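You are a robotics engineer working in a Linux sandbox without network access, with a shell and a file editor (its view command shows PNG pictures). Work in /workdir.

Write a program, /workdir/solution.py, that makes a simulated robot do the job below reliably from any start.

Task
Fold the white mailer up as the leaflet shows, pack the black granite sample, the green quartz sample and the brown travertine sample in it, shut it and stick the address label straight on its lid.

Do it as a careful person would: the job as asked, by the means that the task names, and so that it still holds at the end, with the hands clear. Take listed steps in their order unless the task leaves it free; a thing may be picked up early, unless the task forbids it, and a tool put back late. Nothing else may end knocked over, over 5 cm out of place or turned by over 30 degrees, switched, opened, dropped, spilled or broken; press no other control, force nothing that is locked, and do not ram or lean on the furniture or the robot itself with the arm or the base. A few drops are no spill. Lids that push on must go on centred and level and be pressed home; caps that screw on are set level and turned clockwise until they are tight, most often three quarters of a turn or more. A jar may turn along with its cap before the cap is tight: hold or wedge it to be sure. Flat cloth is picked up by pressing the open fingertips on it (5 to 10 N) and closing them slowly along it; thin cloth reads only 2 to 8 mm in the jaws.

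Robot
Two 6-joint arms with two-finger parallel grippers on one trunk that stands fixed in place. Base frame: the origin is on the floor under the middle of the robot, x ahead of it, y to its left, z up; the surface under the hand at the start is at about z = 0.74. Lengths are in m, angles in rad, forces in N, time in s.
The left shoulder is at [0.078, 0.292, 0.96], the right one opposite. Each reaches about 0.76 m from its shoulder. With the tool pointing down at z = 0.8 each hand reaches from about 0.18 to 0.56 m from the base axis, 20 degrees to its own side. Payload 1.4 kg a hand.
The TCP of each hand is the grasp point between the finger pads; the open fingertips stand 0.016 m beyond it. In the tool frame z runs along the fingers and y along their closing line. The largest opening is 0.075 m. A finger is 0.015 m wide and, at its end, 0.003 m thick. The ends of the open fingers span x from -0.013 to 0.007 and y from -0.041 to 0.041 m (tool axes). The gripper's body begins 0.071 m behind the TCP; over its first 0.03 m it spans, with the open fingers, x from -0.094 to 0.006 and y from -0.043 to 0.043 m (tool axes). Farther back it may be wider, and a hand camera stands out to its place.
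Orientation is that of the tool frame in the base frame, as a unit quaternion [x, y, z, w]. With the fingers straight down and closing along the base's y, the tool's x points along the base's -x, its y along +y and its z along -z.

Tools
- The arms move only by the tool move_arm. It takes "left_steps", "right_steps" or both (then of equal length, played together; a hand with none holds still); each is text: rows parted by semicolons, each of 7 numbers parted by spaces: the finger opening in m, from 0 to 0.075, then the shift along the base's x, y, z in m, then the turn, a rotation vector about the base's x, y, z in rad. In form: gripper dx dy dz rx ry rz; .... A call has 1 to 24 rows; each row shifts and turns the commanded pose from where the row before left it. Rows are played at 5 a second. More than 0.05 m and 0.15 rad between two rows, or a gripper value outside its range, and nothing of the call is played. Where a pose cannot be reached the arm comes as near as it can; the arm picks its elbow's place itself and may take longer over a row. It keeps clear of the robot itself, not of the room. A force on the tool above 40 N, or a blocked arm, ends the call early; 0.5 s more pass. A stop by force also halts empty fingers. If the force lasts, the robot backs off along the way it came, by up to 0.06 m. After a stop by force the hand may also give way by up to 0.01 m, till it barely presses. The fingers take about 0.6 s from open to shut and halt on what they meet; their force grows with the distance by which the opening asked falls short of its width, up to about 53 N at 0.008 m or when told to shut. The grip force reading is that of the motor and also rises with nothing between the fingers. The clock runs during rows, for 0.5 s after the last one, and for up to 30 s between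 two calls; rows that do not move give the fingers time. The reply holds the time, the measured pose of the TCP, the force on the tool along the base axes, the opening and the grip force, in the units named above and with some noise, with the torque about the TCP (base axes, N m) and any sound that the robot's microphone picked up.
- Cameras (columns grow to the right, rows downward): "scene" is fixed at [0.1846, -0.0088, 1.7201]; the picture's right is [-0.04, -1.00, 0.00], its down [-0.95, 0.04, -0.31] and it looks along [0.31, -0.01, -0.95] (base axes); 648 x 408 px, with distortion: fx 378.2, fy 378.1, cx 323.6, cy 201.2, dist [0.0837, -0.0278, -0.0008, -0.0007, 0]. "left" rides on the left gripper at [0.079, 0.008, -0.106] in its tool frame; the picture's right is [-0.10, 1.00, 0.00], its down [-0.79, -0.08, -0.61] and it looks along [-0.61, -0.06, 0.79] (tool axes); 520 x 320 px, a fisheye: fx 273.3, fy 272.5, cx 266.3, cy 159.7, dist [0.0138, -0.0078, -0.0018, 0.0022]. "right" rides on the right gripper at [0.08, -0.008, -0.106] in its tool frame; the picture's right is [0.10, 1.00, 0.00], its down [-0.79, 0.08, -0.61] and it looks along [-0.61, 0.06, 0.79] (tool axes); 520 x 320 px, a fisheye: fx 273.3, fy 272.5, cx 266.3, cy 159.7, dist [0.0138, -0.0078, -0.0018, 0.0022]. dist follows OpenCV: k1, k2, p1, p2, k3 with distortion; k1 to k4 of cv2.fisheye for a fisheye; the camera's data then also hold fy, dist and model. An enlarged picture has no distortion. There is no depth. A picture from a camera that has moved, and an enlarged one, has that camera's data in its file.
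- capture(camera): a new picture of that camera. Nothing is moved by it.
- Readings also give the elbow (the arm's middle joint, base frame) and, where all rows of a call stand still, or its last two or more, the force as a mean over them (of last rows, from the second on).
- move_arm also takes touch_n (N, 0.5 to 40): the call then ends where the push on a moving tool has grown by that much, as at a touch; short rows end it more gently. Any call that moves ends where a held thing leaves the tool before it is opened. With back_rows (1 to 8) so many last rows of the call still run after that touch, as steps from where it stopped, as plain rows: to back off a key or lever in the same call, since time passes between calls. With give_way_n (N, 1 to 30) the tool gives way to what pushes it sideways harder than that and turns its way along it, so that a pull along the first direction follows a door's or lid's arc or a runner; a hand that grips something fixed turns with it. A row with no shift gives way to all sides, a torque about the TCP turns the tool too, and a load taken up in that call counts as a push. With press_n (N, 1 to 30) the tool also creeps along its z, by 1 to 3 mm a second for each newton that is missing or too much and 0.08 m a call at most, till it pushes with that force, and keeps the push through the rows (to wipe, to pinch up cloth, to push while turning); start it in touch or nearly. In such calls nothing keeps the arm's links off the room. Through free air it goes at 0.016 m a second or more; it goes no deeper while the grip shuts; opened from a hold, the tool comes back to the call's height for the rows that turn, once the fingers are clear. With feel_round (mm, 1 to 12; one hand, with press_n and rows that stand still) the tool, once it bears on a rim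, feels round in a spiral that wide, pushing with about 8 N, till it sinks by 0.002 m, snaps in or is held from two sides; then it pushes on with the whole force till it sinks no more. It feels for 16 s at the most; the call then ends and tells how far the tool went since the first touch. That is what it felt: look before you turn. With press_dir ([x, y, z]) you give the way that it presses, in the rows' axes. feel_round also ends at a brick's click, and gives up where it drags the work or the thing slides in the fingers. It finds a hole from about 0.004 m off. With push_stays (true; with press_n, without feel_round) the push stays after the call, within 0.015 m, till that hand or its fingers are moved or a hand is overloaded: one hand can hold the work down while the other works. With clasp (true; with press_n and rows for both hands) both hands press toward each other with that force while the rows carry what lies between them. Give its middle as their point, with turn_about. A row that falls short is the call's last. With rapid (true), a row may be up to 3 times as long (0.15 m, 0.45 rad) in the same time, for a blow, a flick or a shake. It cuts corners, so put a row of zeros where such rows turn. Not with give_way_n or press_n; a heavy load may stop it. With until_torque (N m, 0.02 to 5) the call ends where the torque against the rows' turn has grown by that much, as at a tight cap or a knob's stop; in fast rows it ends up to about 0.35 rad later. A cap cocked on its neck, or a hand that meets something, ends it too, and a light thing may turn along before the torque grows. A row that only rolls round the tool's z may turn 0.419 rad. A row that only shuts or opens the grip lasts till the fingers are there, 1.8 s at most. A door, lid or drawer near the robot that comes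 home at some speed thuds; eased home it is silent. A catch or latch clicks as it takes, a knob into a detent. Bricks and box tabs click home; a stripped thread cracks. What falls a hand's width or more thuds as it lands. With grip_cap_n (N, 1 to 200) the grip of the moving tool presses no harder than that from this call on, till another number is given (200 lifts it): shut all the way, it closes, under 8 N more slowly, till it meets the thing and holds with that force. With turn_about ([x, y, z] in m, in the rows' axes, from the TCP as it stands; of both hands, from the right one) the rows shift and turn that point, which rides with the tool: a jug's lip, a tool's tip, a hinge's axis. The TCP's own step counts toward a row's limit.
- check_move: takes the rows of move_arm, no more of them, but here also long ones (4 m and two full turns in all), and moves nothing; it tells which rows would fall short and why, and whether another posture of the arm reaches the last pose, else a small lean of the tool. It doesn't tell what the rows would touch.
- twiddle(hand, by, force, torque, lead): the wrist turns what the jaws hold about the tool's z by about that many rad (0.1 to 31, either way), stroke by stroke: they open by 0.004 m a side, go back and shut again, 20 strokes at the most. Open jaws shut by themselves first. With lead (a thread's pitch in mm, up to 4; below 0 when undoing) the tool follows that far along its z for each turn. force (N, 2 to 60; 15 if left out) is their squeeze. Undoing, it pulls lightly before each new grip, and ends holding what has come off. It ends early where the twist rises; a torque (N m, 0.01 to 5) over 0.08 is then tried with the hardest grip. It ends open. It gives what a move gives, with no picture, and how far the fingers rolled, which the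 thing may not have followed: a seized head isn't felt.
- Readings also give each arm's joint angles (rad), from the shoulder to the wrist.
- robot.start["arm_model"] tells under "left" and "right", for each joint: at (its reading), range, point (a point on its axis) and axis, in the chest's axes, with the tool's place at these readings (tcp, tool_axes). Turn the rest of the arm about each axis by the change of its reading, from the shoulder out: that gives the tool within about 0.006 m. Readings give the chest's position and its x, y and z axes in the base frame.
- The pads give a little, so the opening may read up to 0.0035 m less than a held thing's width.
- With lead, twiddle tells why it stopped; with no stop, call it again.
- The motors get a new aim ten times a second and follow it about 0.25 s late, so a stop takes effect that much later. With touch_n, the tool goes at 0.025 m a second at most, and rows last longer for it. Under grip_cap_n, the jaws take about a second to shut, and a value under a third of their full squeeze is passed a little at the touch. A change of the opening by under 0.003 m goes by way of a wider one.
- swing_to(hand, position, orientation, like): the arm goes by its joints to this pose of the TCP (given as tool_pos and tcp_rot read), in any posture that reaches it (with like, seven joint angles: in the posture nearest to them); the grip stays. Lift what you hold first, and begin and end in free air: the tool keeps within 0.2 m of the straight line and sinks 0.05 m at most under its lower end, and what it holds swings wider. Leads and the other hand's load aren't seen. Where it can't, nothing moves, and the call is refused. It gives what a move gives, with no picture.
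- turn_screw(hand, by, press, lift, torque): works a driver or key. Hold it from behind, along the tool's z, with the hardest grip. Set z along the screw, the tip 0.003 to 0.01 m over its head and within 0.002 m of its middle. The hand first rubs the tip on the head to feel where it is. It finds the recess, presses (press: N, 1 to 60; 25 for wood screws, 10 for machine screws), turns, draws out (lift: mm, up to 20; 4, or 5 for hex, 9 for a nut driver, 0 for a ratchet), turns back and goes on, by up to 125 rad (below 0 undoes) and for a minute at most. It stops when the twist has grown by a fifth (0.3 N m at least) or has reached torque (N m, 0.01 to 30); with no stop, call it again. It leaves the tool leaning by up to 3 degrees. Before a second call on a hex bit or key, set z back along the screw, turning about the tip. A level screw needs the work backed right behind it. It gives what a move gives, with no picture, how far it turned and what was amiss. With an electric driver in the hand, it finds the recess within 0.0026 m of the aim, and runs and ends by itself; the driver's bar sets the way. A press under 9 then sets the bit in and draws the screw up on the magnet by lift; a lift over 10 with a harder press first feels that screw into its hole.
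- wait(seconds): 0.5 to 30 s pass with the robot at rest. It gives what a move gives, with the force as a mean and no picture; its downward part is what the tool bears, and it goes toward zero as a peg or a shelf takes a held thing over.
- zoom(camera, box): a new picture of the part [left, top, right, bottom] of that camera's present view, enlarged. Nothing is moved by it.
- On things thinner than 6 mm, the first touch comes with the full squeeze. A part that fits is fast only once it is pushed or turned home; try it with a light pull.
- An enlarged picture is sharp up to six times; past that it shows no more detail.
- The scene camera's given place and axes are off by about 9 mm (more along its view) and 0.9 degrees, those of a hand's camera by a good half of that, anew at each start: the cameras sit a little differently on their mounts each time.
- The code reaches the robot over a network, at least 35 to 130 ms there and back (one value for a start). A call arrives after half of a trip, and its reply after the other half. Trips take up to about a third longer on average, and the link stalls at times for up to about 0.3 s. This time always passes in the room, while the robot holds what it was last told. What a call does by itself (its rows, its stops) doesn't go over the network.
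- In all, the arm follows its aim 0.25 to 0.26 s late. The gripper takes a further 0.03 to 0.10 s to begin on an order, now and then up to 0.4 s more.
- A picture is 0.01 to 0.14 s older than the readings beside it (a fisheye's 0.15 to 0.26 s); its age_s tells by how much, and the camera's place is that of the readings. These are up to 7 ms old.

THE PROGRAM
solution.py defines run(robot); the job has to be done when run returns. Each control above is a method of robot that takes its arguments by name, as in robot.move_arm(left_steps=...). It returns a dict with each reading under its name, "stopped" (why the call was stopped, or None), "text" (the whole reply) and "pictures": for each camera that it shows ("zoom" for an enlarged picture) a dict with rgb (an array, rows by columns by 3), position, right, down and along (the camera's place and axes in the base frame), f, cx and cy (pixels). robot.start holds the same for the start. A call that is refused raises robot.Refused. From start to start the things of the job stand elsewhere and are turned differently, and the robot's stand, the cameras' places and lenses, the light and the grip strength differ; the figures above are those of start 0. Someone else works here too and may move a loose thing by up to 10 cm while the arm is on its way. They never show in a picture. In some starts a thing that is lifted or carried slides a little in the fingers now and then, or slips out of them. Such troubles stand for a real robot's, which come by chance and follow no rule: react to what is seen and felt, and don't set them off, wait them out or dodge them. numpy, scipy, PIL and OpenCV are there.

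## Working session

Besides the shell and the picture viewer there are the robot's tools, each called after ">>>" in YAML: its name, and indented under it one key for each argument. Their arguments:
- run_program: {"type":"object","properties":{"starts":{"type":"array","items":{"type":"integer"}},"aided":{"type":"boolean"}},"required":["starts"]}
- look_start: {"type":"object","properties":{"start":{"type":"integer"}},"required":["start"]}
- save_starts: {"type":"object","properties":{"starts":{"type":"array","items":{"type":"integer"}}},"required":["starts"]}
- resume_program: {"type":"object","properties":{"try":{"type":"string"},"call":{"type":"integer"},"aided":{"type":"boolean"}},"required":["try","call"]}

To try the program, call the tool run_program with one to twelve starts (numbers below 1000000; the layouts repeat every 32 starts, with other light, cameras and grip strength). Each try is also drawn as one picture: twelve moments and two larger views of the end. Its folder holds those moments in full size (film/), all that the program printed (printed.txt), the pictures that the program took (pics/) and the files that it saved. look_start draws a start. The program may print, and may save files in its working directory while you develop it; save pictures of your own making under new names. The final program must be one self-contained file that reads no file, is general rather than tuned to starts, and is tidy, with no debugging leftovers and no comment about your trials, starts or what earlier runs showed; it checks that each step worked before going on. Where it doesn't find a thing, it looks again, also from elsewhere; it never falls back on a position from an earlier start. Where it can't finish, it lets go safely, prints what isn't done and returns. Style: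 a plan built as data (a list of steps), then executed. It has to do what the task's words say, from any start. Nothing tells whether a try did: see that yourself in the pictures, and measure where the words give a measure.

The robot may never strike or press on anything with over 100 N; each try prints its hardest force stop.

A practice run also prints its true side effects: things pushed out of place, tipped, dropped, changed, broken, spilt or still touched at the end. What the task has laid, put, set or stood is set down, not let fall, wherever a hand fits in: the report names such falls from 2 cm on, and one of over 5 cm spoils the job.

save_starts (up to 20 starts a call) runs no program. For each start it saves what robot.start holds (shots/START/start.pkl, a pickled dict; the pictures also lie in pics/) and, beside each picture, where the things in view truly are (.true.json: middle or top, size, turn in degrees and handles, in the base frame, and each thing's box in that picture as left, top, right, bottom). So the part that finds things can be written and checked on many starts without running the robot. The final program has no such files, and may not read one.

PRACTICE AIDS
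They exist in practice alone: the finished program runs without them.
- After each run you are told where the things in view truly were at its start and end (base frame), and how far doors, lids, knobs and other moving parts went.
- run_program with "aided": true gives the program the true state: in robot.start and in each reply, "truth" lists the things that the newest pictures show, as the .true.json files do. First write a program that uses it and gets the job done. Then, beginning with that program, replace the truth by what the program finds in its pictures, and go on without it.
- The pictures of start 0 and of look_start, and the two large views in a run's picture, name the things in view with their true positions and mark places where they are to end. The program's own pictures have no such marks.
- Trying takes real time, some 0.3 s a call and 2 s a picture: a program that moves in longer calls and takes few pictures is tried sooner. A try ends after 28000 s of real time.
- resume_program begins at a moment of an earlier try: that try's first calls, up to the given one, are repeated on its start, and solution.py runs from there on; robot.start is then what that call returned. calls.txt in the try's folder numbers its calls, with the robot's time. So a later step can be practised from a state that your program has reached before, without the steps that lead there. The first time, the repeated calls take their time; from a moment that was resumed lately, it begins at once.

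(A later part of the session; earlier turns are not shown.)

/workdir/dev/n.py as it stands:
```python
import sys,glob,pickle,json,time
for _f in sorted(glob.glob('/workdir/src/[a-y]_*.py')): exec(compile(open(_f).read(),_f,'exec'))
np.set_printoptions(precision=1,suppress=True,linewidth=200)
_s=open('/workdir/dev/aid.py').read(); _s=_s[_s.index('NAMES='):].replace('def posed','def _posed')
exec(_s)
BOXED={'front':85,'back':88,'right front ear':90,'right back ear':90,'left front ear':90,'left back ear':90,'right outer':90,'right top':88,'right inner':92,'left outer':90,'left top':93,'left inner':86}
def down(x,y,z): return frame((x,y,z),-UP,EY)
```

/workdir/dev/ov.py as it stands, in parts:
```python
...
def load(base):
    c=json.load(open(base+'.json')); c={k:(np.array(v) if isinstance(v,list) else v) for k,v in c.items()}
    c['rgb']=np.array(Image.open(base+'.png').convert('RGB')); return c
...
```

```bash
cd /workdir/dev; for f in s025 s027 s030 s032 s042 s051 s055 s056 s059; do echo "#### $f"; cat $f.py; done
```

```text
#### s025
import sys; sys.path.insert(0,'/workdir/dev')
from aid import *
def down(x,y,z): return frame((x,y,z),-UP,EY)
def first(D,M):
    a=D.a
    a.swing({L:down(300,330,930),R:down(330,-230,930)},{R:0})
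    H=M.pose@frame((35,0,1.5),(-0.35,0,-1),-EX)
    a.swing({R:shift(0,0,50)@H}); a.go(R,shift(0,0,15)@H); a.go(R,shift(0,0,-15)@H,touch_n=7); a.press(R,20); D.hand(R,'hold')
    g=60
    def P(s,h,lean,skew,yaw,cx=-6):
        return M.pose@shift(-237.3+s,0,h-1.5)@turn(EY,-lean)@turn(UP,-yaw)@turn(EX,skew)@frame((0,0,0),-UP,EX*-1)@shift(-cx,-g/2,0)
    print(P(0,0,0,0,0))
    a.swing({L:P(-14,60,12,-4,10)},{L:g}); a.unload(L); a.go(L,P(-14,15,12,-4,10)); a.go(L,P(-14,-15,12,-4,10),touch_n=6)
    z0=(a.pose(L)-P(-14,0,12,-4,10))[2,3]; print('z0',z0)
    S=shift(0,0,z0)
    a.go(L,*[S@P(*x) for x in [(20,-1,12,-4,10),(23,30,12,-4,10)]],step=6); D.box('lift')
    a.go(L,*[S@P(*x) for x in [(23,30,12,30,10),(23,30,12,30,-10),(23,30,25,0,-10,6),(23,30,45,0,0,6)]],step=14); D.box('walk')
    a.go(L,S@P(45,28,45,0,0,6),step=10); D.box('in')
    def G(o,t): return M.bent({'left outer':o,'left top':t,'left inner':t}).grip('left inner',-194,0,0,FL)
    FL=1 if (M.grip('left inner',0,0,0,1)[:3,0]@a.pose(L)[:3,0])>0 else -1; print('flip',FL)
    a.go(L,G(22,13)@shift(0,-FL*-15,0) if False else G(22,13),gap=25,step=10); D.box('pre'); a.jaws(L,0); D.box('grip'); D.inhand(L,'left inner'); D.hand(L)
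    a.go(L,*[G(o,t) for o,t in ((15,25),(8,37),(3,48),(2,58))],step=20); D.box('curl'); D.hand(L); D.inhand(L,'left inner')
    a.go(L,*[G(o,t) for o,t in ((3,45),(3,33),(3,23))],step=20); D.box('back')
    a.go(R,shift(0,0,60)@a.aim[R]); a.swing({R:down(300,-330,950)}); D.box('free')
    return FL
def run(robot):
    D=Dev(robot); a=D.a; M=D.M(); D.box()
    FL=first(D,M)
    C=M.bent({'left outer':-4,'left top':14,'left inner':14})
    def at(T): return C.at(T).grip('left inner',-194,0,0,FL)
    a.go(L,at(shift(0,0,120)@M.pose),step=20); D.box('up'); D.hand(L); D.inhand(L,'left inner')
    for T in (posed(420,-40,900,-80),posed(420,-40,920,-80,-20),posed(420,-40,900,-80,40)):
        print(joints_for(L,at(T)))
        a.swing({L:at(T)}); D.box('pose'); D.hand(L); D.inhand(L,'left inner'); robot.capture(camera='scene')
    robot.wait(seconds=10)
    a.swing({L:at(shift(0,0,100)@M.pose)}); a.go(L,at(M.pose)); D.box('down'); D.inhand(L,'left inner')
#### s027
import sys; sys.path.insert(0,'/workdir/dev')
from fast import *
def down(x,y,z): return frame((x,y,z),-UP,EY)
def first(D,M):
    a=D.a
    a.swing({L:down(300,330,930),R:down(330,-230,930)},{R:0})
    H=M.pose@frame((35,0,1.5),(-0.35,0,-1),-EX)
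    a.swing({R:shift(0,0,50)@H}); a.go(R,shift(0,0,15)@H); a.go(R,shift(0,0,-15)@H,touch_n=7); a.press(R,20)
    g=60
    def P(s,h,lean,skew,yaw,cx=-6):
        return M.pose@shift(-237.3+s,0,h-1.5)@turn(EY,-lean)@turn(UP,-yaw)@turn(EX,skew)@frame((0,0,0),-UP,EX*-1)@shift(-cx,-g/2,0)
    a.swing({L:P(-14,60,12,-4,10)},{L:g}); a.unload(L); a.go(L,P(-14,15,12,-4,10)); a.go(L,P(-14,-15,12,-4,10),touch_n=6)
    z0=(a.pose(L)-P(-14,0,12,-4,10))[2,3]; S=shift(0,0,z0)
    a.go(L,*[S@P(*x) for x in [(20,-1,12,-4,10),(23,30,12,-4,10)]],step=6); D.box('lift')
    a.go(L,*[S@P(*x) for x in [(23,30,12,30,10),(23,30,12,30,-10),(23,30,25,0,-10,6),(23,28,45,0,0,6),(25,26,64,0,0,6),(45,18,64,0,0,6)]],step=14); D.box('walk')
    a.go(L,M.bent({'left outer':8,'left top':9,'left inner':9}).grip('left inner',-194,0,0,-1),gap=25,step=10); a.jaws(L,0); D.box('grip'); D.inhand(L,'left inner')
    a.go(R,shift(0,0,80)@a.aim[R]); a.swing({R:down(300,-330,950)},{R:60})
def carried(T,A): return Mailer(T,droop(T,A))
def GL(M): return M.grip('left inner',-194,0,0,-1)
def front(D,M):
    a=D.a
    a.go(L,shift(0,0,170)@a.aim[L],step=20); D.box('up')
    P0=np.array((428,-3,960,-40,-18,32.)); P1=np.array((439,-32,958,-77,59,25.))
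    def at(t,ang): return carried(fposed(*(P0+(P1-P0)*t)),{'front':ang})
    def GR(m): return m.grip('front',50,-96,90,-1)
    m=at(0,0); a.swing({L:GL(m),R:GR(m)@shift(0,0,-70)}); a.settle({L:GL(m)}); D.box('P0'); print(m.angles); D.r.capture(camera='scene'); D.r.capture(camera='right')
    print('err of R grip',f1((inverse(GR(m))@GR(D.M()))[:3,3]))
    a.go(R,GR(m)); a.jaws(R,0); D.box('gripped'); D.inhand(R,'front')
    for ts in ((.1,.2,.3),(.4,.5,.6),(.7,.8,.9,1)):
        ms=[at(t,135*t) for t in ts]; a.move({L:[GL(m) for m in ms],R:[GR(m) for m in ms]},step=20); D.box('tw'); D.hand(L); D.hand(R)
    D.r.capture(camera='scene')
    ms=[at(t,135*t) for t in (.9,.8,.7,.63)]; a.move({L:[GL(m) for m in ms],R:[GR(m) for m in ms]},step=20); D.box('back')
    a.jaws(R,40); a.go(R,a.aim[R]@shift(0,0,-70)); D.box('free'); D.inhand(L,'left inner'); D.r.capture(camera='scene')
def run(robot):
    D=Dev(robot); a=D.a; M=D.M(); D.box()
    first(D,M); front(D,M)
#### s030
import sys; sys.path.insert(0,'/workdir/dev')
from s027 import *
def hinged(x,y,h,yaw,slope,p): return shift(x,y,TABLE+h)@turn(UP,yaw)@turn(EY,slope)@turn(EX,p)@shift(0,-54,0)
def back(D,hold=20):
    a=D.a
    def G(x,h,yaw,slope,p): return GL(Mailer(hinged(x,-63,h,yaw,slope,p)))
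    a.swing({L:G(450,270,-86,20,-45),R:down(250,-380,960)}); D.box('start'); D.r.capture(camera='scene')
    for x in ((435,170,-89,16,-50),(410,100,-91,12,-58),(400,70,-93,10,-75),(400,55,-94,8,-95),(400,45,-94,8,-115),(400,45,-94,8,-135),(400,45,-94,8,-145)):
        a.go(L,G(*x),step=20); D.box(str(x)); D.hand(L); print(f1(np.degrees(a.reply['left_joint angles'])))
    D.r.capture(camera='scene'); D.r.wait(seconds=hold)
    for x in ((400,50,-94,8,-115),(400,60,-94,10,-90),(400,110,-92,14,-70),(420,180,-86,20,-30),(420,180,-80,20,0)):
        a.go(L,G(*x),step=20); D.box(str(x))
    D.r.capture(camera='scene')
#### s032
import sys; sys.path.insert(0,'/workdir/dev')
from s030 import *
def tool(h,at,out,fwd,spin):
    z=-unit([np.tan(np.radians(out)),np.tan(np.radians(fwd)),1]); T=frame(at,z,np.cross(z,heading(spin-90)))
    if h==L: T=np.diag([-1,1,1,1.])@T@np.diag([1,-1,1,1.])
    return T
def setdown(D,B):
    a=D.a; G=GL(Mailer(B,{'left outer':8,'left top':9,'left inner':9}))
    a.swing({L:shift(0,0,150)@G}); a.go(L,shift(0,0,10)@G,step=15); a.settle({L:G}); D.box('down'); a.jaws(L,30); a.go(L,a.aim[L]@shift(0,0,-55),step=15); a.go(L,shift(0,0,100)@a.aim[L]); D.box('let go')
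def hold(D,h,M,u=35,v=0,out=35,fwd=0,spin=70):
    a=D.a; H=M.pose@tool(h,(u,v,1.5),out,fwd,spin); U=shift(0,0,110)@H
    a.swing({h:U},{h:0}); a.go(h,shift(0,0,20)@H); a.settle({h:shift(0,0,20)@H}); a.go(h,shift(0,0,-30)@a.aim[h],touch_n=7); a.press(h,18); D.hand(h,'hold')
EAR={'front':((32,-12,-60),(25,0,-60),(22,18,-60)),'back':((45,0,-20),(38,-12,-40),(30,-25,-60))}
def ear(D,h,end,peak=140,wait=8):
    a=D.a; M=D.M(); n='%s %s ear'%(h,end); j=-1 if end=='front' else 1; w0=M.angles[end]
    def P(ang,w=-5,r=120):
        wall=np.interp(ang,(0,20,60,100),(w0,w0+12,w0+12,w0))
        m=Mailer(np.eye(4),M.angles).bent({n:ang,end:wall}); p0,p1=(m.point(n,SIDE[h]*r,j*x,w)*[SIDE[h],1,1] for x in (57,100))
        tip=p0+(p1-p0)*max((12-p0[2])/(p1[2]-p0[2]),0.2)
        return M.pose@tool(h,tip,*[np.interp(ang,(0,75,150),c) for c in zip(*EAR[end])])
    S=P(0,-16); U=shift(0,0,30)@S@shift(0,0,-70); a.swing({h:U},{h:0}); a.go(h,shift(0,0,10)@S); a.settle({h:S}); D.hand(h,'at ear'); off=shift((a.aim[h]-S)[:3,3])
    for angs in ((0,20),(40,),(60,80),(100,120),(peak,)):
        a.go(h,*[off@P(x) for x in angs],step=12); D.box(n+str(angs)); D.hand(h)
    D.r.wait(seconds=wait)
    a.go(h,*[off@P(x) for x in (115,90,65,50)],step=15); a.go(h,shift(0,0,30)@off@P(45,-12)@shift(0,0,-70)); D.box('rest')
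#### s042
import sys; sys.path.insert(0,'/workdir/dev')
from s034 import *
def wall(D,h,w0,force=20,wait=8):
    a=D.a; M=D.M(); n='front'; keys=(45,90,150); ori=((-35,10,-37,80),(-35,30,-40,65),(-35,25,-25,40))
    def P(ang,w=-5):
        u,*o=[np.interp(ang,keys,c) for c in zip(*ori)]
        return M.pose@tool(h,Mailer(np.eye(4),{n:ang}).point(n,u,-119,w),*o)
    S=P(w0,-20); U=shift(0,0,60)@S
    a.swing({h:U},{h:0}); a.go(h,S); D.hand(h,'at wall'); D.box()
    for angs in ((w0,w0+15),(105,),(115,128)):
        a.go(h,*[P(x) for x in angs],step=12); D.box(n+str(angs)); D.hand(h)
    for x in (138,146,152,158,164,170):
        a.go(h,P(x),step=4); D.box(n+str(x)); D.hand(h)
        if a.force(h)[2]>force: break
    D.r.wait(seconds=wait); D.box('held')
    a.go(h,*[P(x) for x in (135,115,95,80)],step=15); a.go(h,P(75,-20)); a.go(h,shift(0,0,60)@a.aim[h]); D.box('rest')
def ear(D,h,end,e0=0,peak=145,wait=8):
    a=D.a; M=D.M(); n='%s %s ear'%(h,end); j=-1 if end=='front' else 1; w0=M.angles[end]
    def P(ang,w=-5,r=120):
        wall=np.interp(ang,(0,20,60,100),(w0,min(w0+12,93),min(w0+12,93),w0))
        m=Mailer(np.eye(4),M.angles).bent({n:ang,end:wall}); p0,p1=(m.point(n,SIDE[h]*r,j*x,w)*[SIDE[h],1,1] for x in (57,100))
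        tip=p0+(p1-p0)*max((14-p0[2])/(p1[2]-p0[2]),0.2)
        return M.pose@tool(h,tip,*[np.interp(ang,(0,75,150),c) for c in zip(*EAR[end])])
    S=P(e0,-16); U=shift(0,0,30)@S@shift(0,0,-70); a.swing({h:U},{h:0}); a.go(h,shift(0,0,20)@S); a.settle({h:shift(0,0,20)@S}); off=shift((a.aim[h]-shift(0,0,20)@S)[:3,3]); D.hand(h,'at ear')
    a.go(h,off@S)
    for angs in ((e0,20),(40,),(60,80),(100,120),(peak,)):
        a.go(h,*[off@P(x) for x in angs],step=12); D.box(n+str(angs))
    D.r.wait(seconds=wait)
    a.go(h,*[off@P(x) for x in (115,90,65,50)],step=15); a.go(h,shift(0,0,30)@off@P(45,-12)@shift(0,0,-70)); D.box('rest')
#### s051
import sys; sys.path.insert(0,'/workdir/dev')
from s047 import *
from mon import monitor
def backup(D,h,w0,e0=78):
    a=D.a; M=D.M()
    def G(th,e=94,spin=0): return M.pose@tool(h,Mailer(np.eye(4),{'back':th,'right back ear':e}).point('right back ear',106,101,0),0,max(-50,-50+(92-th)*0.9),spin)
    off=hover(D,h,G(w0,(e0+90)/2),50,32); a.go(h,off@G(w0,(e0+90)/2),step=12); a.go(h,*[off@G(w0,94)]*4,gap=0,grip_cap_n=200); D.box('gripped ear'); D.hand(h)
    for th in (w0+12,85,92,97):
        a.go(h,off@G(th),step=6); D.box('th %d'%th); D.hand(h)
def brace(D,h,w0,t=45,pa=12):
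    a=D.a; M=D.M()
    def G(th,dz=0,u=83):
        p=Mailer(np.eye(4),{'front':th,'right front ear':90}).point('right front ear',80+pa,-125.5,0); p[0]=u
        return M.pose@shift(0,0,dz)@tool(h,p,0,-t,0)@shift(-6,0,84)
    off=hover(D,h,G(w0,0,86),65,36,120); a.go(h,off@G(w0,15,86),step=15); D.box('around'); D.hand(h)
    a.go(h,off@G(w0,-20,86),touch_n=7); D.box('landed'); D.hand(h); print('  landed at',f1((a.pose(h)-G(w0,0,86))[:3,3]))
    S=a.aim[h]@inverse(G(w0,0,86))
    for th in (w0+10,88,93):
        a.go(h,S@G(th,0,83),step=4,press_n=10,press_dir=[0,0,-1]); D.box('drag %d'%th); D.hand(h); print('   ',f1((inverse(D.M().pose)@a.pose(h))[:3,3]))
    a.press(h,14); D.box('pressing'); D.hand(h)
def shut(D,h):
    a=D.a; a.jaws(h,0); D.box('shut'); a.press(h,16); D.box('braced'); D.hand(h)
def seat(D,h,off):
    a=D.a; M=D.M()
    def Q(hh,t=25,v=-5): return off@M.pose@tool(h,(80,v,hh),0,-t,0)
    for g in (16,12,10,7):
        a.go(h,*[Q(23)@shift(0,0,0)]*3,gap=g); D.box('g %d'%g); D.hand(h)
#### s055
import sys; sys.path.insert(0,'/workdir/dev')
from s051 import *
def seat(D,h,off):
    a=D.a; M=D.M()
    def Q(hh,t=32,v=6): return off@M.pose@tool(h,(80,v,hh),0,-t,0)
    a.go(h,*[Q(25,25,-5)]*2,gap=14,grip_cap_n=200); a.go(h,*[Q(25,25,-5)]*4,gap=0); D.box('squeezed'); D.hand(h)
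    a.go(h,Q(25),Q(25),gap=11,step=8); D.box('guide'); a.go(h,Q(-5),touch_n=7); D.box('touch'); D.hand(h)
    a.press(h,18); D.box('pressed'); D.hand(h)
#### s056
import sys; sys.path.insert(0,'/workdir/dev')
from s055 import *
def saloon(D,h,peak=160,wait=6):
    a=D.a; M=D.M()
    def P(al,r=40):
        b=np.radians(al-90); return M.pose@tool(h,(80-r*np.sin(b)+7*np.cos(b),0,42),42,-10,90), min(75,2*(54-r*np.cos(b)-6*np.sin(b)))
    S,g=P(50); off=hover(D,h,S,45,28,90); a.go(h,off@S); D.box('at ears')
    for al in ((70,90,105),(120,135),(150,),(peak,)):
        T,G=zip(*[P(x) for x in al]); a.go(h,*[off@t for t in T],gap=[max(28,g) for g in G],step=8); D.box('saloon %s'%(al,)); D.hand(h)
    D.r.wait(seconds=wait)
    T,G=zip(*[P(x) for x in (150,135,120,105,90,70)]); a.go(h,*[off@t for t in T],gap=[max(28,g) for g in G],step=8); a.go(h,shift(0,0,60)@a.aim[h]); D.box('ears rest')
def raise_side(D,h,top=102):
    a=D.a; M=D.M(); g=60
    def P(s,hh,lean,skew,yaw,cx=-6):
        return M.pose@sided(h,mir(shift(-237.3+s,0,hh-1.5)@turn(EY,-lean)@turn(UP,-yaw)@turn(EX,skew)@frame((0,0,0),-UP,-EX)@shift(-cx,-g/2,0)))
    a.swing({h:P(-14,110,12,-4,10)},{h:g}); a.go(h,P(-14,15,12,-4,10)); a.settle({h:P(-14,15,12,-4,10)}); o=(a.aim[h]-P(-14,15,12,-4,10))[:3,3]; a.go(h,shift(0,0,-30)@a.aim[h],touch_n=6)
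    z0=(a.pose(h)-P(-14,0,12,-4,10))[2,3]; S=shift(o[0],o[1],z0); print('z0',z0,o)
    a.go(h,*[S@P(*x) for x in [(20,-1,12,-4,10),(23,30,12,-4,10)]],step=6); D.box('lift')
    a.go(h,*[S@P(*x) for x in [(23,30,12,30,10),(23,30,12,30,-10),(23,30,25,0,-10,6),(23,30,45,0,0,6),(35,35,50,0,0,6)]],step=14); D.box('walk')
    def Q(phi,lean,r=118): return M.pose@sided(h,tool(R,(83+r*np.cos(np.radians(phi))+3,0,r*np.sin(np.radians(phi))),lean,-min(25,phi/3),0)@shift(0,g/2,0))
    for phi,lean in ((30,50),(45,45),(60,40),(75,30),(90,20),(102,10)):
        if phi<=top: a.go(h,Q(phi,lean),step=15); D.box('phi %d'%phi)
    D.r.wait(seconds=4); a.go(h,Q(80,25),Q(60,40),Q(45,45),step=15); a.go(h,a.aim[h]@shift(0,0,-60)); D.box('raised')
def loose(D,h,v=-5):
    a=D.a; M=D.M()
    def Q(u,hh,lean,g=75,o=0): return M.pose@sided(h,tool(R,(u,v,hh),lean,-25,0)@shift(0,-g/2-o,0))
    S=Q(200,85,30,75,30); a.swing({h:S@shift(0,0,-70)},{h:75}); a.go(h,S); a.settle({h:S}); off=shift((a.aim[h]-S)[:3,3]); a.go(h,off@Q(200,85,30)); D.box('outside'); D.hand(h)
    for x in ((125,122,25),(88,132,20),(55,125,20),(33,106,20),(22,80,20)):
        a.go(h,off@Q(*x),step=12); D.box(str(x))
    for th,lean,g in ((200,12,75),(220,5,58),(235,0,44),(248,0,32),(254,0,24)):
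        u,hh=80+57*np.cos(np.radians(th))-2,79+57*np.sin(np.radians(th))
        a.go(h,off@Q(u,hh,lean,g),gap=g,step=8,grip_cap_n=25); D.box('th %d'%th)
    D.hand(h); return off
#### s059
import sys; sys.path.insert(0,'/workdir/dev')
from s056 import *
STONES=('black granite sample','green quartz sample','brown travertine sample')
def stone(D,k,lean=30):
    a=D.a; M=D.M()
    def grasp():
        t=D.T.things[STONES[k]]; c=1000*np.array(t['centre'])
        def G(yaw): return shift(c[0],c[1],TABLE)@turn(UP,yaw)@tool(L,(0,-3,0),0,-lean,0)
        return max((G(t['yaw']),G(t['yaw']+180)),key=lambda T:min(joints_for(L,T)[1],joints_for(L,shift(0,0,120)@T)[1]))
    T=grasp(); off=hover(D,L,T,40,68,120); D.M(); T=grasp(); print('off',f1(off[:3,3]),f1(T[:3,3])); a.go(L,off@shift(0,0,40)@T,off@shift(0,0,22)@T)
    a.go(L,off@shift(0,0,-20)@T,touch_n=6); print('table at',f1((a.pose(L)-T)[:3,3])); a.go(L,shift(0,0,2)@a.aim[L]); a.jaws(L,0,grip_cap_n=200); D.hand(L,'grip')
    a.carrying=True; a.go(L,shift(0,0,120)@a.aim[L]); D.hand(L,'up')
    P=M.pose@tool(L,(0,-1,1.5+16*k+5),0,-lean,0); U=shift(0,-0,110-16*k)@P@shift(0,0,-20); V=shift(-40,200,30)@U; a.swing({L:V}); a.go(L,U); a.settle({L:U}); off=shift((a.aim[L]-U)[:3,3])
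    a.go(L,off@shift(0,0,60-16*k)@P,off@shift(0,0,15)@P); a.go(L,off@shift(0,0,-20)@P,touch_n=6); print('set at',f1((a.pose(L)-P)[:3,3])); a.carrying=False; a.jaws(L,56); a.go(L,shift(0,0,60-16*k)@P,U,V); D.box('stone')
    t=D.T.things[STONES[k]]; print(f1(apply(inverse(M.pose),1000*np.array(t['centre']))),t['yaw'],t.get('tilt'))
def WG(M,h,r=45,s=68,psi=50):
    k=SIDE[h]; return M.grip(h+' wing',k*(72.3+r),128.5+s,(180+psi) if h==R else -psi,k)
def wings(D,la=38):
    a=D.a; M=D.M()
    def W(th,lid,dz=0): m=M.bent({'left wing':th,'right wing':th,'lid':lid}); return {h:shift(0,0,dz)@WG(m,h) for h in SIDE}
    S=W(0,0); a.swing({h:S[h]@shift(0,0,-70) for h in SIDE},{L:36,R:36}); a.settle({h:S[h]@shift(0,0,-70) for h in SIDE}); off={h:shift((a.aim[h]-S[h]@shift(0,0,-70))[:3,3]) for h in SIDE}
    def go(*xs,gap=None,step=12): Ws=[W(*x) for x in xs]; a.move({h:[off[h]@w[h] for w in Ws] for h in SIDE},None if gap is None else {L:gap,R:gap},step); D.box(str(xs[-1])); D.hand(L); D.hand(R)
    go((0,0)); go((0,0),(0,0),(0,0),gap=0); D.inhand(L,'left wing'); D.inhand(R,'right wing')
    go((15,0),(30,0),(45,0)); go((60,0),(75,0),(93,0)); go((93,6,-2),(93,12,-3)); go((93,20,-3),(93,28,-3)); go((91,la,-3))
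```

```bash
cd /workdir/dev; for f in s074 s079 s081 s083 s076; do echo "#### $f"; cat $f.py; done; cat plan.py | head -60
```

```text
#### s074
import sys; sys.path.insert(0,'/workdir/dev')
from n import *
def wedge(M,h,la,f,s,r,out=42,u=0,wa=4,wb=4,open_to=None,slope=None):
    m=M.bent({'lid':la,'flap':f}).at(np.eye(4)); A=m.point('lid',u,128.5+s,-wa); B=m.point('flap',u,233+r,-wb)
    if open_to: B=A+open_to*np.array([0,-np.cos(np.radians(slope)),np.sin(np.radians(slope))])
    y=unit(B-A); d=np.cross(EX,y); z=np.cos(np.radians(out))*d*np.sign(-d[2])-np.sin(np.radians(out))*EX
    T=frame((A+B)/2,z,y)
    if T[0,0]<0: T=frame((A+B)/2,z,-y)
    return M.pose@sided(h,T),min(75,np.linalg.norm(B-A))
PSI={L:42,R:56}
def WG(M,h,r=44,s=76):
    k=SIDE[h]; return M.grip(h+' wing',k*(72.3+r),128.5+s,(180+PSI[h]) if h==R else -PSI[h],k)
def preflap(D,peak=66):
    a=D.a; M=D.M()
    def G(f): return M.bent({'lid':0,'flap':f}).grip('flap',42,268,215,1)
    S=G(0)@shift(0,0,-60); a.travel(R,S,M.points(),30); a.settle({R:S}); a.go(R,G(0)); a.jaws(R,0,grip_cap_n=200); D.box('flap gripped'); D.inhand(R,'flap')
    a.go(R,*[shift(0,0,-2)@G(f) for f in (10,20,30,40,50,58,peak)],step=12); D.box('twist'); D.hand(R); a.wait(4)
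    a.go(R,*[G(f) for f in (55,45,35)],step=12); a.jaws(R,30); a.back_off(R,60); D.box('pre-folded')
def wings(D,la=40):
    a=D.a; M=D.M()
    def W(th,lid,dz=0): m=M.bent({'left wing':th,'right wing':th,'lid':lid}); return {h:shift(0,0,dz)@WG(m,h) for h in SIDE}
    S={h:T@shift(0,0,-65) for h,T in W(0,0).items()}
    for h in SIDE: a.travel(h,S[h],M.points(),30)
    a.settle(S)
    def go(*xs,gap=None,step=12):
        Ws=[W(*x) for x in xs]; a.move({h:[w[h] for w in Ws] for h in SIDE},None if gap is None else {L:gap,R:gap},step); D.box(str(xs[-1])); D.hand(L); D.hand(R)
    go((0,0)); go((0,0),(0,0),(0,0),gap=0)
    go((15,0,-2),(30,0,-4),(45,0,-4),(60,0,-4),(75,0,-4),(94,0,-4)); go((94,6,-4),(94,12,-4),(94,20,-4)); go((94,30,-4)); go((94,la,-4)); a.wait(3)
WEDGE=[(42,40,84,55),(42,55,84,55),(42,70,80,54),(43,85,76,53),(44,100,72,51),(45,112,70,50),(46,120,70,49),(52,120,70,48),(58,116,70,46),(63,112,70,43)]
def STOP(M,h,back=0): return M.pose@sided(h,tool((0,61+back,52),45,0,0))
def tuck(D,h=R):
    a=D.a; o=OTHER[h]
    a.jaws(h,20); a.back_off(h,55); M=D.M(); D.box('first off')
    S,g=wedge(M,h,M.angles['lid'],40,80,55,open_to=2,slope=8); U=M.pose@shift(0,18,12)@inverse(M.pose)@S; a.travel(h,U,M.points(),g); a.settle({h:U}); a.go(h,S); D.box('on lid'); D.hand(h)
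    a.jaws(o,20); a.back_off(o,55); M=D.M(); D.box('second off')
    U=STOP(M,o,22); a.travel(o,U,M.points(),0); a.settle({o:U}); a.go(o,STOP(M,o,2)); D.box('stop'); D.hand(o)
    a.go(h,*[wedge(M,h,42,40,82,55,open_to=x,slope=s_)[0] for x,s_ in ((10,20),(25,28),(50,28))],gap=[10,25,50],step=8); D.box('opened')
    for x in WEDGE:
        T,g=wedge(M,h,*x); a.go(h,T,gap=g,step=6); D.box(str(x)); D.hand(h)
    for la,sl in ((66,-3),(74,0),(82,3),(87,5)):
        T,g=wedge(M,h,la,90,72,40,open_to=75,slope=sl); a.go(h,T,gap=g,step=6); D.box(str(la))
    D.hand(h); a.back_off(o,60); a.touch(h,25,9); D.box('touch'); D.hand(h); a.press(h,14); D.box('pressed'); a.wait(8)
    a.lift(h,60,step=6); D.box('off'); a.wait(5); D.box('later')
if __name__=='__main__':
    for P in (posed(415,-65,741.5,-93),posed(450,0,741.5,-90)):
        M=Mailer(P,{**BOXED,'left wing':88,'right wing':88})
        for h in SIDE:
            o=OTHER[h]; out=[]
            for x in WEDGE:
                T,g=wedge(M,h,*x); q,sp=joints_for(h,T); q2,sp2=joints_for(o,STOP(M,o))
                m=M.bent({'lid':x[0],'flap':x[1]}); b2=balls_at(o,q2,0); b=balls_at(h,q,g)
                out.append('%d/g%d/c%d/a%d'%(sp,g,Room(m.points()).clearance(b)[FINGERS:].min(),Room(np.zeros((1,3)),b2).clearance(b).min()))
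            print(h,*out,'stop',int(sp2),f1(Room(m.points()).clearance(b2)[:10]),Room(m.points()).clearance(b2)[FINGERS:].min())
            m=M.bent({'lid':40,'flap':36,'left wing':94,'right wing':94}); q2,sp2=joints_for(o,WG(m,o)); T,g=wedge(M,h,40,40,80,55,open_to=2,slope=8); q,sp=joints_for(h,T)
            print('  on lid',sp,sp2,Room(np.zeros((1,3)),balls_at(o,q2,0)).clearance(balls_at(h,q,g)).min())
#### s079
import sys; sys.path.insert(0,'/workdir/dev')
from s076 import *
def FP(M,h,v,z,tilt,out=14): return M.pose@sided(h,tool((2,v,z),out,-tilt,0)@shift(6,0,0))
def LD(M,h,la,w=6,u=0):
    s=np.interp(la,(40,62),(86,74))
    return M.pose@sided(h,tool(M.bent({'lid':la}).at(np.eye(4)).point('lid',u,128.5+s,-w),45,-12,0))
ROWS=((38,50,22,5),(38,66,20,5),(38,80,15,5),(38,95,8,12),(39,107,0,23),(40,118,-5,36))
def tuck(D,h=R):
    a=D.a; o=OTHER[h]
    a.jaws(o,20); a.back_off(o,55); M=D.M(); D.box('first off'); l0=M.angles['lid']; f0=M.angles['flap']
    U=LD(M,o,l0,24); a.travel(o,U,M.points(),0); a.settle({o:U}); a.follow({o:[LD(M,o,l0,7)]},slack=6); D.box('on lid'); D.hand(o)
    a.jaws(h,20); a.back_off(h,55); M=D.M(); D.box('second off')
    U=FL(M,h,l0,f0,22,5,lift=22); a.travel(h,U,M.points(),0); a.settle({h:U}); D.box('over flap'); D.hand(h)
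    def rep(tag,P,Q): D.box(tag); print('     ',f1((a.pose(h)-P)[:3,3]),f1((a.pose(o)-Q)[:3,3]),f1(a.force(h)),f1(a.force(o)))
    for x in ROWS:
        P,Q=FL(M,h,*x),LD(M,o,x[0]); a.follow({h:[P],o:[Q]},step=6,slack=6); rep(str(x),P,Q)
    P=FP(M,h,-37,91,50); Q=LD(M,o,41); a.follow({h:[P],o:[Q]},step=6,slack=6); rep('horn',P,Q)
    for la in (45,49,53,57,61,65):
        Q=LD(M,o,la); a.follow({o:[Q]},step=6,slack=6); rep(str(la),P,Q)
    a.back_off(h,50); D.box('flap free'); a.unload(o)
    for la in (70,78,85): a.go(o,LD(M,o,la),step=6); D.box(str(la))
    a.touch(o,25,9); D.box('touch'); D.hand(o); a.press(o,14); D.box('pressed'); a.wait(8)
    a.lift(o,60,step=6); D.box('off'); a.wait(5); D.box('later')
if __name__=='__main__':
    M=Mailer(posed(431,-61,741.5,-104),{**BOXED,'left wing':88,'right wing':88}); h,o=R,L
    for x,P in [(x,FL(M,h,*x)) for x in ROWS]+[((la,117),FP(M,h,-37,91,50)) for la in (41,53,65)]:
        q,sp=joints_for(h,P); q2,sp2=joints_for(o,LD(M,o,x[0])); m=M.bent({'lid':x[0],'flap':x[1]}); b2=balls_at(o,q2,0); b=balls_at(h,q,0)
        print('%d,%d/c%d/a%d'%(sp,sp2,Room(m.points(['flap'])).clearance(b).min(),Room(np.zeros((1,3)),b2).clearance(b).min()),end=' ')
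#### s081
import sys; sys.path.insert(0,'/workdir/dev')
from n import *
def lab(D,tag):
    D.M(); t=D.T.things['address label']; f=D.T.things.get('label feeder'); seen='address label' in [x['name'] for x in D.a.reply.get('truth',[])]
    c=1000*np.array(t['centre']); print('   ',tag,seen,f1(c),'box',f1(apply(inverse(D.T.M.pose),c)),'hand',f1(apply(inverse(D.a.pose(R)),c)),t['yaw'],t.get('tilt'),t['foot_top_z'],f and f1(1000*np.array(f['centre'])))
def PIN(B,v,h,p,flip): return B@frame((0,v,h),(0,np.cos(np.radians(p)),-np.sin(np.radians(p))),flip*UP)
def pick(D,B,things,p=15):
    a=D.a; flip=max((1,-1),key=lambda f:joints_for(R,PIN(B,-28,0,p,f))[1]); T=PIN(B,-27,3,p,flip); print(flip,joints_for(R,T)[1])
    U=T@shift(0,0,-45); a.travel(R,U,things,30); a.settle({R:U}); D.r.capture(camera='right'); a.follow({R:[T]},slack=8); D.hand(R); lab(D,'around'); a.jaws(R,10); lab(D,'10'); a.go(R,PIN(B,-27,7,p,flip),step=3); lab(D,'raised'); a.jaws(R,0,grip_cap_n=200); D.hand(R,'grip'); lab(D,'grip')
    D.r.zoom(camera='scene',box=[410,140,500,220])
    for v,h in ((-27,14),(-26,22),(-24,32),(-20,50),(-20,80)):
        a.go(R,PIN(B,v,h,p,flip),step=6); D.hand(R); lab(D,str((v,h)))
    D.r.capture(camera='right'); D.r.capture(camera='scene')
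    return flip
#### s083
import sys; sys.path.insert(0,'/workdir/dev')
from s081 import *
def place(D,flip=-1,u=12):
    a=D.a; M=D.M(); B=M.pose@shift(u,0,73)
    T=PIN(B,-31,55,22,flip); a.go(R,T); a.settle({R:T}); lab(D,'over')
    for h in (40,30,20,12):
        a.follow({R:[PIN(B,-30,h,22,flip)]},slack=6); lab(D,str(h)); D.hand(R)
    things=M.points(); D.r.capture(camera='right')
    def P(v,h,g=0): return B@sided(L,tool((0,v,h),25,0,90))
    a.travel(L,P(24,30),things,30); a.settle({L:P(24,15)}); a.touch(L,35); D.hand(L,'touch'); print(f1((inverse(B)@a.pose(L))[:3,3])); a.press(L,8); lab(D,'held'); D.r.capture(camera='right')
    a.jaws(R,10); lab(D,'open'); a.go(R,shift(B[:3,1]*-10)@a.aim[R],step=3); lab(D,'-10'); D.hand(R); a.go(R,shift(B[:3,1]*-25)@a.aim[R],step=3); lab(D,'-35'); D.hand(R); D.r.capture(camera='right'); a.back_off(R,50)
    for v in (8,-8,-22):
        a.lift(L,12); a.settle({L:P(v,12)}); a.touch(L,30); a.press(L,8); lab(D,'dab %d'%v)
    a.lift(L,60); lab(D,'done'); D.box(); D.r.capture(camera='right')
#### s076
import sys; sys.path.insert(0,'/workdir/dev')
from s074 import *
def FL(M,h,la,f,c,tilt,u=2,lift=0):
    m=M.bent({'lid':la,'flap':f}).at(np.eye(4)); b=np.radians(45+tilt)
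    p=m.point('flap',u,233+68+min(c,0),-2)-max(c,0)*np.array([0,np.cos(b),np.sin(b)])
    return shift(0,0,lift)@M.pose@sided(h,tool(p,10,-tilt,0)@shift(6,0,0))
def LD(M,h,la,w=6,u=0):
    s=np.interp(la,(40,62),(92,76))
    return M.pose@sided(h,tool(M.bent({'lid':la}).at(np.eye(4)).point('lid',u,128.5+s,-w),45,-15,0))
ROWS=((38,50,22,8),(38,66,22,10),(38,80,20,14),(39,95,14,22),(40,107,4,32),(42,117,-8,40),(47,122,-14,45),(53,122,-20,48),(58,119,-25,50),(63,114,-30,50))
def tuck(D,h=R):
    a=D.a; o=OTHER[h]
    a.jaws(o,20); a.back_off(o,55); M=D.M(); D.box('first off'); l0=M.angles['lid']; f0=M.angles['flap']
    U=LD(M,o,l0,24); a.travel(o,U,M.points(),0); a.settle({o:U}); a.go(o,LD(M,o,l0,7)); D.box('on lid'); D.hand(o)
    a.jaws(h,20); a.back_off(h,55); M=D.M(); D.box('second off')
    U=FL(M,h,l0,f0,22,5,lift=22); a.travel(h,U,M.points(),0); a.settle({h:U}); D.box('over flap'); D.hand(h)
    for x in ROWS:
        a.move({h:[FL(M,h,*x)],o:[LD(M,o,x[0])]},step=6); a.follow({h:[FL(M,h,*x)]},step=6,slack=6); D.box(str(x)); print('     ',f1((a.pose(h)-FL(M,h,*x))[:3,3]),f1((a.pose(o)-LD(M,o,x[0]))[:3,3]),f1(a.force(h)),f1(a.force(o)))
    a.back_off(h,50); D.box('flap free'); a.unload(o)
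    for la in (70,78,85): a.go(o,LD(M,o,la),step=6); D.box(str(la))
    a.touch(o,25,9); D.box('touch'); D.hand(o); a.press(o,14); D.box('pressed'); a.wait(8)
    a.lift(o,60,step=6); D.box('off'); a.wait(5); D.box('later')
if __name__=='__main__':
    for P in (posed(421,-52,741.5,-95),posed(431,-61,741.5,-104)):
        M=Mailer(P,{**BOXED,'left wing':88,'right wing':88})
        for h in (R,):
            o=OTHER[h]; out=[]
            for x in ((38,31,22,5),)+ROWS+((85,90,-40,50),):
                q,sp=joints_for(h,FL(M,h,*x)); q2,sp2=joints_for(o,LD(M,o,x[0]))
                m=M.bent({'lid':x[0],'flap':x[1]}); b2=balls_at(o,q2,0); b=balls_at(h,q,0)
                out.append('%d,%d/c%d,%d/a%d'%(sp,sp2,Room(m.points(['flap'])).clearance(b).min(),Room(m.points()).clearance(b2)[[3,4,5,6,7,8,9,20,21,22,23,24,25,26,27,28]].min(),Room(np.zeros((1,3)),b2).clearance(b).min()))
            print(h,*out)
            m=M.bent({'lid':40,'flap':36,'left wing':94,'right wing':94}); q2,sp2=joints_for(h,WG(m,h)); q,sp=joints_for(o,LD(M,o,38))
            print('  on lid',sp,sp2,Room(np.zeros((1,3)),balls_at(h,q2,0)).clearance(balls_at(o,q,0)).min())
import sys,pickle,json
sys.path.insert(0,'/workdir/dev')
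exec(open('/workdir/dev/a_old.py').read())
np.set_printoptions(precision=1,suppress=True,linewidth=200)
import geo as _g
from scipy.spatial import cKDTree
def ik(h,T):
    """returns margins(deg) dict-like array [j2,j3,j4,j5,j6], reach margin mm, capsule points"""
    W=apply(T,(-44,0,-166.3-16)); sy=300 if h==L else -300
    az=np.arctan2(W[1]-sy,W[0]-60); er=np.array([np.cos(az),np.sin(az),0]); et=np.array([-er[1],er[0],0])
    z=T[:3,2]; zt=z@et; q5=np.degrees(np.arcsin(np.clip(zt,-1,1)))
    best=None
    l=z-zt*et; l/=np.linalg.norm(l)+1e-9
    phi=np.arctan2(-l[2],l@er); n=np.sin(phi)*er+np.cos(phi)*UP
    q6=np.degrees(np.arctan2(np.cross(n,-T[:3,0])@z,-T[:3,0]@n))
    P4=W-74*l; S=np.array([60,sy,960.])+20*er
    r=(P4-S)@er; hh=P4[2]-960; D=np.hypot(r,hh); a,b=264,252.2
    reach=a+b-D; Dc=np.clip(D,30,a+b-0.01)
    q2=np.arctan2(r,hh)-np.arccos((a*a+Dc*Dc-b*b)/(2*a*Dc))
    E=S+a*(np.sin(q2)*er+np.cos(q2)*UP)
    f=P4-E; fp=np.arctan2(-f[2],f@er)+np.arctan2(60,245)
    q3=fp-q2+np.pi/2; q4=phi-fp
    q=np.array([np.degrees(az),np.degrees(q2),np.degrees(q3),np.degrees(q4),q5,q6])
    m=min(118-q[1],q[1]+88,175-q[2],88-abs(q[3]),88-abs(q[4]),118-abs(q[5]),reach-8)
    return q,m,(S,E,P4,W,n)
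_HP={}
def hand_cloud(h,g):
    k=(h,round(g))
    if k not in _HP:
        P=_g.hand_pts(g/1000,h,parts=True); P={n:v*1000-[0,0,16] for n,v in P.items()}
        _HP[k]=(np.vstack([P['f1'],P['f2']])[::2],np.vstack([P['body'],P['cam']]))
    return _HP[k]
def arm_spheres(h,T):
    q,m,(S,E,P4,W,n)=ik(h,T)
    C=[(E+(P4-E)*t,40) for t in np.linspace(0,0.85,6)]+[(P4,36),(W+n*40,35),(W,33)]+[(S+(E-S)*t,42) for t in (0.4,0.7)]
    return np.array([c for c,_ in C]),np.array([r for _,r in C],float)
_ED={}
for n,(_,_,_,o) in PANELS.items():
    o=np.array(o,float); d=np.roll(o,-1,0)-o; N=np.stack([d[:,1],-d[:,0]],1); N/=np.linalg.norm(N,axis=1)[:,None]
    if (N[0]@(o.mean(0)-o[0]))>0: N=-N
    _ED[n]=(N,(N*o).sum(1))
def pdist(M,name,P):
    Q=apply(inverse(M.panel(name)),P); N,c=_ED[name]
    o=(Q[:,:2]@N.T-c).max(1); w=np.abs(Q[:,2])-1.5
    return np.where(o>0,np.hypot(o,np.maximum(w,0)),w)
def chest(P): return np.maximum(P[:,0]-168,P[:,2]-875)
def clear(h,T,g,M=None,skip=(),other=None):
    """dict of clearances"""
    F,B=hand_cloud(h,g); F=apply(T,F); B=apply(T,B); C,r=arm_spheres(h,T); q,m,_=ik(h,T)
    out={'joint':m,'table':min(B[:,2].min(),(C[:,2]-r).min())-TABLE,'ftable':F[:,2].min()-TABLE,'chest':min(chest(np.vstack([F,B])).min(),(chest(C[:-2])-r[:-2]).min())}
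    if M is not None:
        bb=(1e9,'')
        for n in PANELS:
            d=min(pdist(M,n,B).min(),(pdist(M,n,C)-r).min())
            if n not in skip: d=min(d,pdist(M,n,F).min())
            if d<bb[0]: bb=(d,n)
        out['box']=bb[0]; out['which']=bb[1]
    if other is not None:
        h2,T2,g2=other; P2=apply(T2,np.vstack(hand_cloud(h2,g2))); C2,r2=arm_spheres(h2,T2); P1=np.vstack([F,B])
        t2=cKDTree(P2); t1=cKDTree(P1)
```

```bash
cd /workdir; cat dev/lay.py; ls shots/0; python3 - <<'E'
import json,glob,numpy as np
for k in range(16):
    f=glob.glob(f'/workdir/shots/{k}/**/*scene*.true.json',recursive=True)[0]
    d=json.load(open(f)); d=d if isinstance(d,list) else d.get('things',d)
    T={t['name']:t for t in d}
    def s(n):
        t=T.get(n)
        return '-' if t is None else '(%4d,%4d,%4d)'%(t['centre'][0]*1000,t['centre'][1]*1000,t.get('yaw',0))
    print('%2d'%k,'box',s('white mailer'),'blk',s('black granite sample'),'grn',s('green quartz sample'),'brn',s('brown travertine sample'),'lab',s('address label'))
print([n for n in T])
E
cat dev/fast.py | sed -n 1,200p | grep -n "def droop" -A22; cat dev/map.py
```

```text
from xp import *
def outline():
    R=[(0,-128.5),(80.3,-128.5),(80.3,-126),(104.5,-125),(129.3,-110.5),(129.3,-57),(158,-55.2),(165,-51),(239.7,-48),(239.7,48),(165,51),(158,55.2),(129.3,57),(129.3,110.5),(104.5,125),(80.3,128.5),(72.3,130.3),(96,136.6),(114,149),(137.5,175.5),(137.5,203),(72.3,225.5),(67.3,233),(67.3,285),(50,301),(0,301)]
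    return np.array(R+[(-a,b) for a,b in R[::-1]],float)
if __name__=='__main__':
    ims=[]
    for s in range(16):
        t=json.load(open(f'/workdir/shots/{s}/pics/000_scene.true.json')); T={x['name']:x for x in (t if isinstance(t,list) else t['things'])}
        im=np.full((380,380,3),255,np.uint8)
        def px(P): P=np.atleast_2d(P); return np.stack([190-P[:,1]*400,380-(P[:,0]-0.0)*400],-1).astype(np.int32)
        m=T['white mailer']; B=Box(m['centre'],m['yaw'])
        cv2.fillPoly(im,[px(np.array([B.w([*p,0]) for p in outline()]))],(200,200,200))
        def rect(c,yaw,a,b,col,off=0):
            Q=Box(c,yaw); cv2.fillPoly(im,[px(np.array([Q.w([x*a/2,y*b/2+off,0]) for x,y in((1,1),(1,-1),(-1,-1),(-1,1))]))],col)
        for n,x in T.items():
            if 'sample' in n and 'centre' in x and 'goal' not in n: rect(x['centre'],x['yaw'],45,60,(0,120,0))
            if n=='address label': rect(x['centre'],x['yaw'],68,101,(0,0,0),36); rect(x['centre'],x['yaw'],56,80,(0,0,255))
        for y in(0.3,-0.3): cv2.circle(im,tuple(px([0.06,y])[0]),8,(255,0,0),-1); cv2.circle(im,tuple(px([0.06,y])[0]),200,(255,200,200),1)
        cv2.line(im,tuple(px([0.168,.2])[0]),tuple(px([0.168,-.2])[0]),(255,0,0))
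        cv2.putText(im,str(s),(5,20),0,0.7,(0,0,0),2); cv2.rectangle(im,(0,0),(379,379),(0,0,0)); ims.append(im)
    cv2.imwrite('/tmp/m.png',np.vstack([np.hstack(ims[i:i+4]) for i in range(0,16,4)]))
pics
start.pkl
 0 box ( 411, -19,-103) blk ( 384, 251,   6) grn ( 552, 275,  57) brn ( 618, 158,-125) lab ( 633,-259,-121)
 1 box ( 440, -80, -91) blk ( 380, 201,-114) grn ( 598,  92, 153) brn ( 731,  86, -79) lab ( 581,-359,-109)
 2 box ( 311,  75,-110) blk ( 271, 343,-167) grn ( 495, 332,-171) brn ( 365, 357,  14) lab ( 493,-184,-110)
 3 box ( 435,  -4, -99) blk ( 332, 168, -64) grn ( 453, 278, -31) brn ( 586, 218,  39) lab ( 581,-343, -77)
 4 box ( 436, 118,-158) blk ( 342, 319, 144) grn ( 502, 363,  91) brn ( 637, 343, -83) lab ( 455,-218,-103)
 5 box ( 399, -21,-115) blk ( 329, 248,-106) grn ( 413, 254, -96) brn ( 574, 156,  84) lab ( 530,-264,-116)
 6 box ( 320,   8, -87) blk ( 232, 290,  50) grn ( 506, 253, -10) brn ( 363, 306,   4) lab ( 436,-209, -68)
 7 box ( 386,  14, -75) blk ( 289, 298, 142) grn ( 442, 315,  10) brn ( 559, 231,-129) lab ( 540,-224,-108)
 8 box ( 353, -57, -74) blk ( 306, 256,-122) grn ( 606, 199, 105) brn ( 462, 224, -50) lab ( 494,-294, -95)
 9 box ( 410,  33,-120) blk ( 316, 275,  27) grn ( 370, 367, 173) brn ( 517, 366,  66) lab ( 597,-224,-107)
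10 box ( 348,  -2, -69) blk ( 242, 345,  36) grn ( 370, 265, -57) brn ( 547, 289, -76) lab ( 505,-190,-118)
11 box ( 435, -12,-107) blk ( 443, 299,  85) grn ( 372, 223, -61) brn ( 627, 273, -52) lab ( 496,-267,-105)
12 box ( 388, -75, -77) blk ( 343, 238, 100) grn ( 490, 260, -29) brn ( 600, 201,  55) lab ( 621,-328, -96)
13 box ( 384, 168,-117) blk ( 264, 340,  53) grn ( 357, 400, -67) brn ( 597, 297, -46) lab ( 504,-147,-120)
14 box ( 465, -46,-112) blk ( 375, 166,  99) grn ( 505, 262, -99) brn ( 616, 197,-110) lab ( 617,-303,-103)
15 box ( 539,-141,  36) blk ( 397, 210, -18) grn ( 499, 185,  11) brn ( 614, 117, 175) lab ( 583,-346, -93)
['white mailer', 'black granite sample', 'white mailer inside', 'green quartz sample', 'brown travertine sample', 'address label', 'white mailer left inner wall', 'white mailer left wall top', 'white mailer left outer wall', 'white mailer left front ear']
94:def droop(T,A,side=L):
95-    """angles of the held side chain under the blank's weight"""
96-    A=dict(A); cs=[side+' outer',side+' top',side+' inner']
97-    for it in range(2):
98-        X=chain(A); G={n:(T@X[n]@np.r_[CEN[n],1])[:3] for n in PN}; res={}
99-        for i,c in enumerate(cs):
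100-            p,pt,o,_=PANELS[c]; P=(T@X[p]@np.r_[pt,0,1])[:3]; ax=T[:3,:3]@np.array([o[1],-o[0],0.])
101-            r=sum(AREA[n]*RHO*(G[n]-P) for n in PN if n not in cs[i:]); m=-cross(r,(0,0,-1))@ax
102-            res[c]=np.degrees(m/(560*(110 if i==0 else 102)/102))
103-        A.update(res)
104-    return A
105-def cma(f,x0,s0,iters=60,lam=24,seed=0):
106-    rng=np.random.default_rng(seed); n=len(x0); m=np.zeros(n); x0=np.array(x0,float); s0=np.array(s0,float); C=np.eye(n); sg=1.; mu=lam//2
107-    w=np.log(mu+.5)-np.log(np.arange(1,mu+1)); w/=w.sum(); me=1/(w**2).sum(); cs=(me+2)/(n+me+5); ds=1+cs; cc=4/(n+4); c1=2/((n+1.3)**2+me); cm=min(1-c1,2*(me-2+1/me)/((n+2)**2+me)); ps=np.zeros(n); pc=np.zeros(n); best=(f(x0),x0)
108-    for it in range(iters):
109-        D,B=np.linalg.eigh(C); D=np.sqrt(np.maximum(D,1e-12)); Z=rng.standard_normal((lam,n)); Y=(Z*D)@B.T; X=x0+(m+sg*Y)*s0; v=np.array([f(x) for x in X]); o=np.argsort(v)[:mu]
110-        if v[o[0]]<best[0]: best=(v[o[0]],X[o[0]])
111-        y=w@Y[o]; m=m+sg*y; ps=(1-cs)*ps+np.sqrt(cs*(2-cs)*me)*(B@(w@Z[o])); pc=(1-cc)*pc+np.sqrt(cc*(2-cc)*me)*y
112-        C=(1-c1-cm)*C+c1*np.outer(pc,pc)+cm*(Y[o].T*w)@Y[o]; sg*=np.exp(cs/ds*(np.linalg.norm(ps)/np.sqrt(n)-1))
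113-    return best
import sys; sys.path.insert(0,'/workdir/dev')
from n import *
W=FLAT.bent({'front':75,'back':62}); B=FLAT.bent(BOXED)
MOT={'scoop':[scoop(-14,60)]+SCOOP_UP+SCOOP_UNDER,'sgrip':SCOOP_GRIP+[chain_grip()],'raise':[chain_push(x) for x in (30,60,90)],
'earF':[ear_push(W,'front',x) for x in (0,40,75,110,140)],'earB':[ear_push(W,'back',x) for x in (0,40,75,110,140)],
'brace':[brace(73,86,65),brace(73),brace(93)],'egrip':[shift(0,0,50)@ear_grip(60),ear_grip(60),ear_grip(80),ear_grip(97)],'saloon':[ears_spread(x)[0] for x in (50,160)],
'roll':[ROLL_OVER[0]@shift(0,-30,0)]+ROLL_OVER+ROLL_DOWN+[SIDE_SQUEEZE,SIDE_SEAT],'stone':[stone_grip(x) for x in (5,110)],'flap':[flap_grip(B,0)@shift(0,0,-60)]+[flap_grip(B,x) for x in (0,35,66)],
'w42':[wing_grip(B,0,0,42)@shift(0,0,-65)]+[wing_grip(B,*x,42) for x in ((0,0),(45,0),(94,0),(94,40))],'w56':[wing_grip(B,0,0,56)@shift(0,0,-65)]+[wing_grip(B,*x,56) for x in ((0,0),(45,0),(94,0),(94,40))],
'lid':[lid_push(B,x) for x in (38,60,90)],'fpush':[flap_push(B,*x) for x in FLAP_FOLD]+[SHOEHORN]}
if __name__=='__main__':
    old=shift(-237.3+23,0,28.5)@turn(EY,-12)@turn(UP,-10)@turn(EX,30)@frame((0,0,0),-UP,-EX)@shift(6,-30,0)
    print(np.abs(sided(L,SCOOP_UNDER[0])-old).max(),np.abs(sided(L,chain_grip())-FLAT.bent({'left outer':8,'left top':9,'left inner':9}).grip('left inner',-194,0,0,-1)).max())
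    ys=(-120,-60,0,60,120)
    print('R hand, y=',ys)
    for x in (360,400,440,480):
      for yaw in (-105,-90,-75):
        print(x,yaw,' '.join(k+':'+','.join('%d'%min(joints_for(R,placed(Mailer(lying(x,y,yaw)),R,v))[1].min(),30) for y in ys) for k,v in MOT.items() if k in sys.argv[1:]))
```

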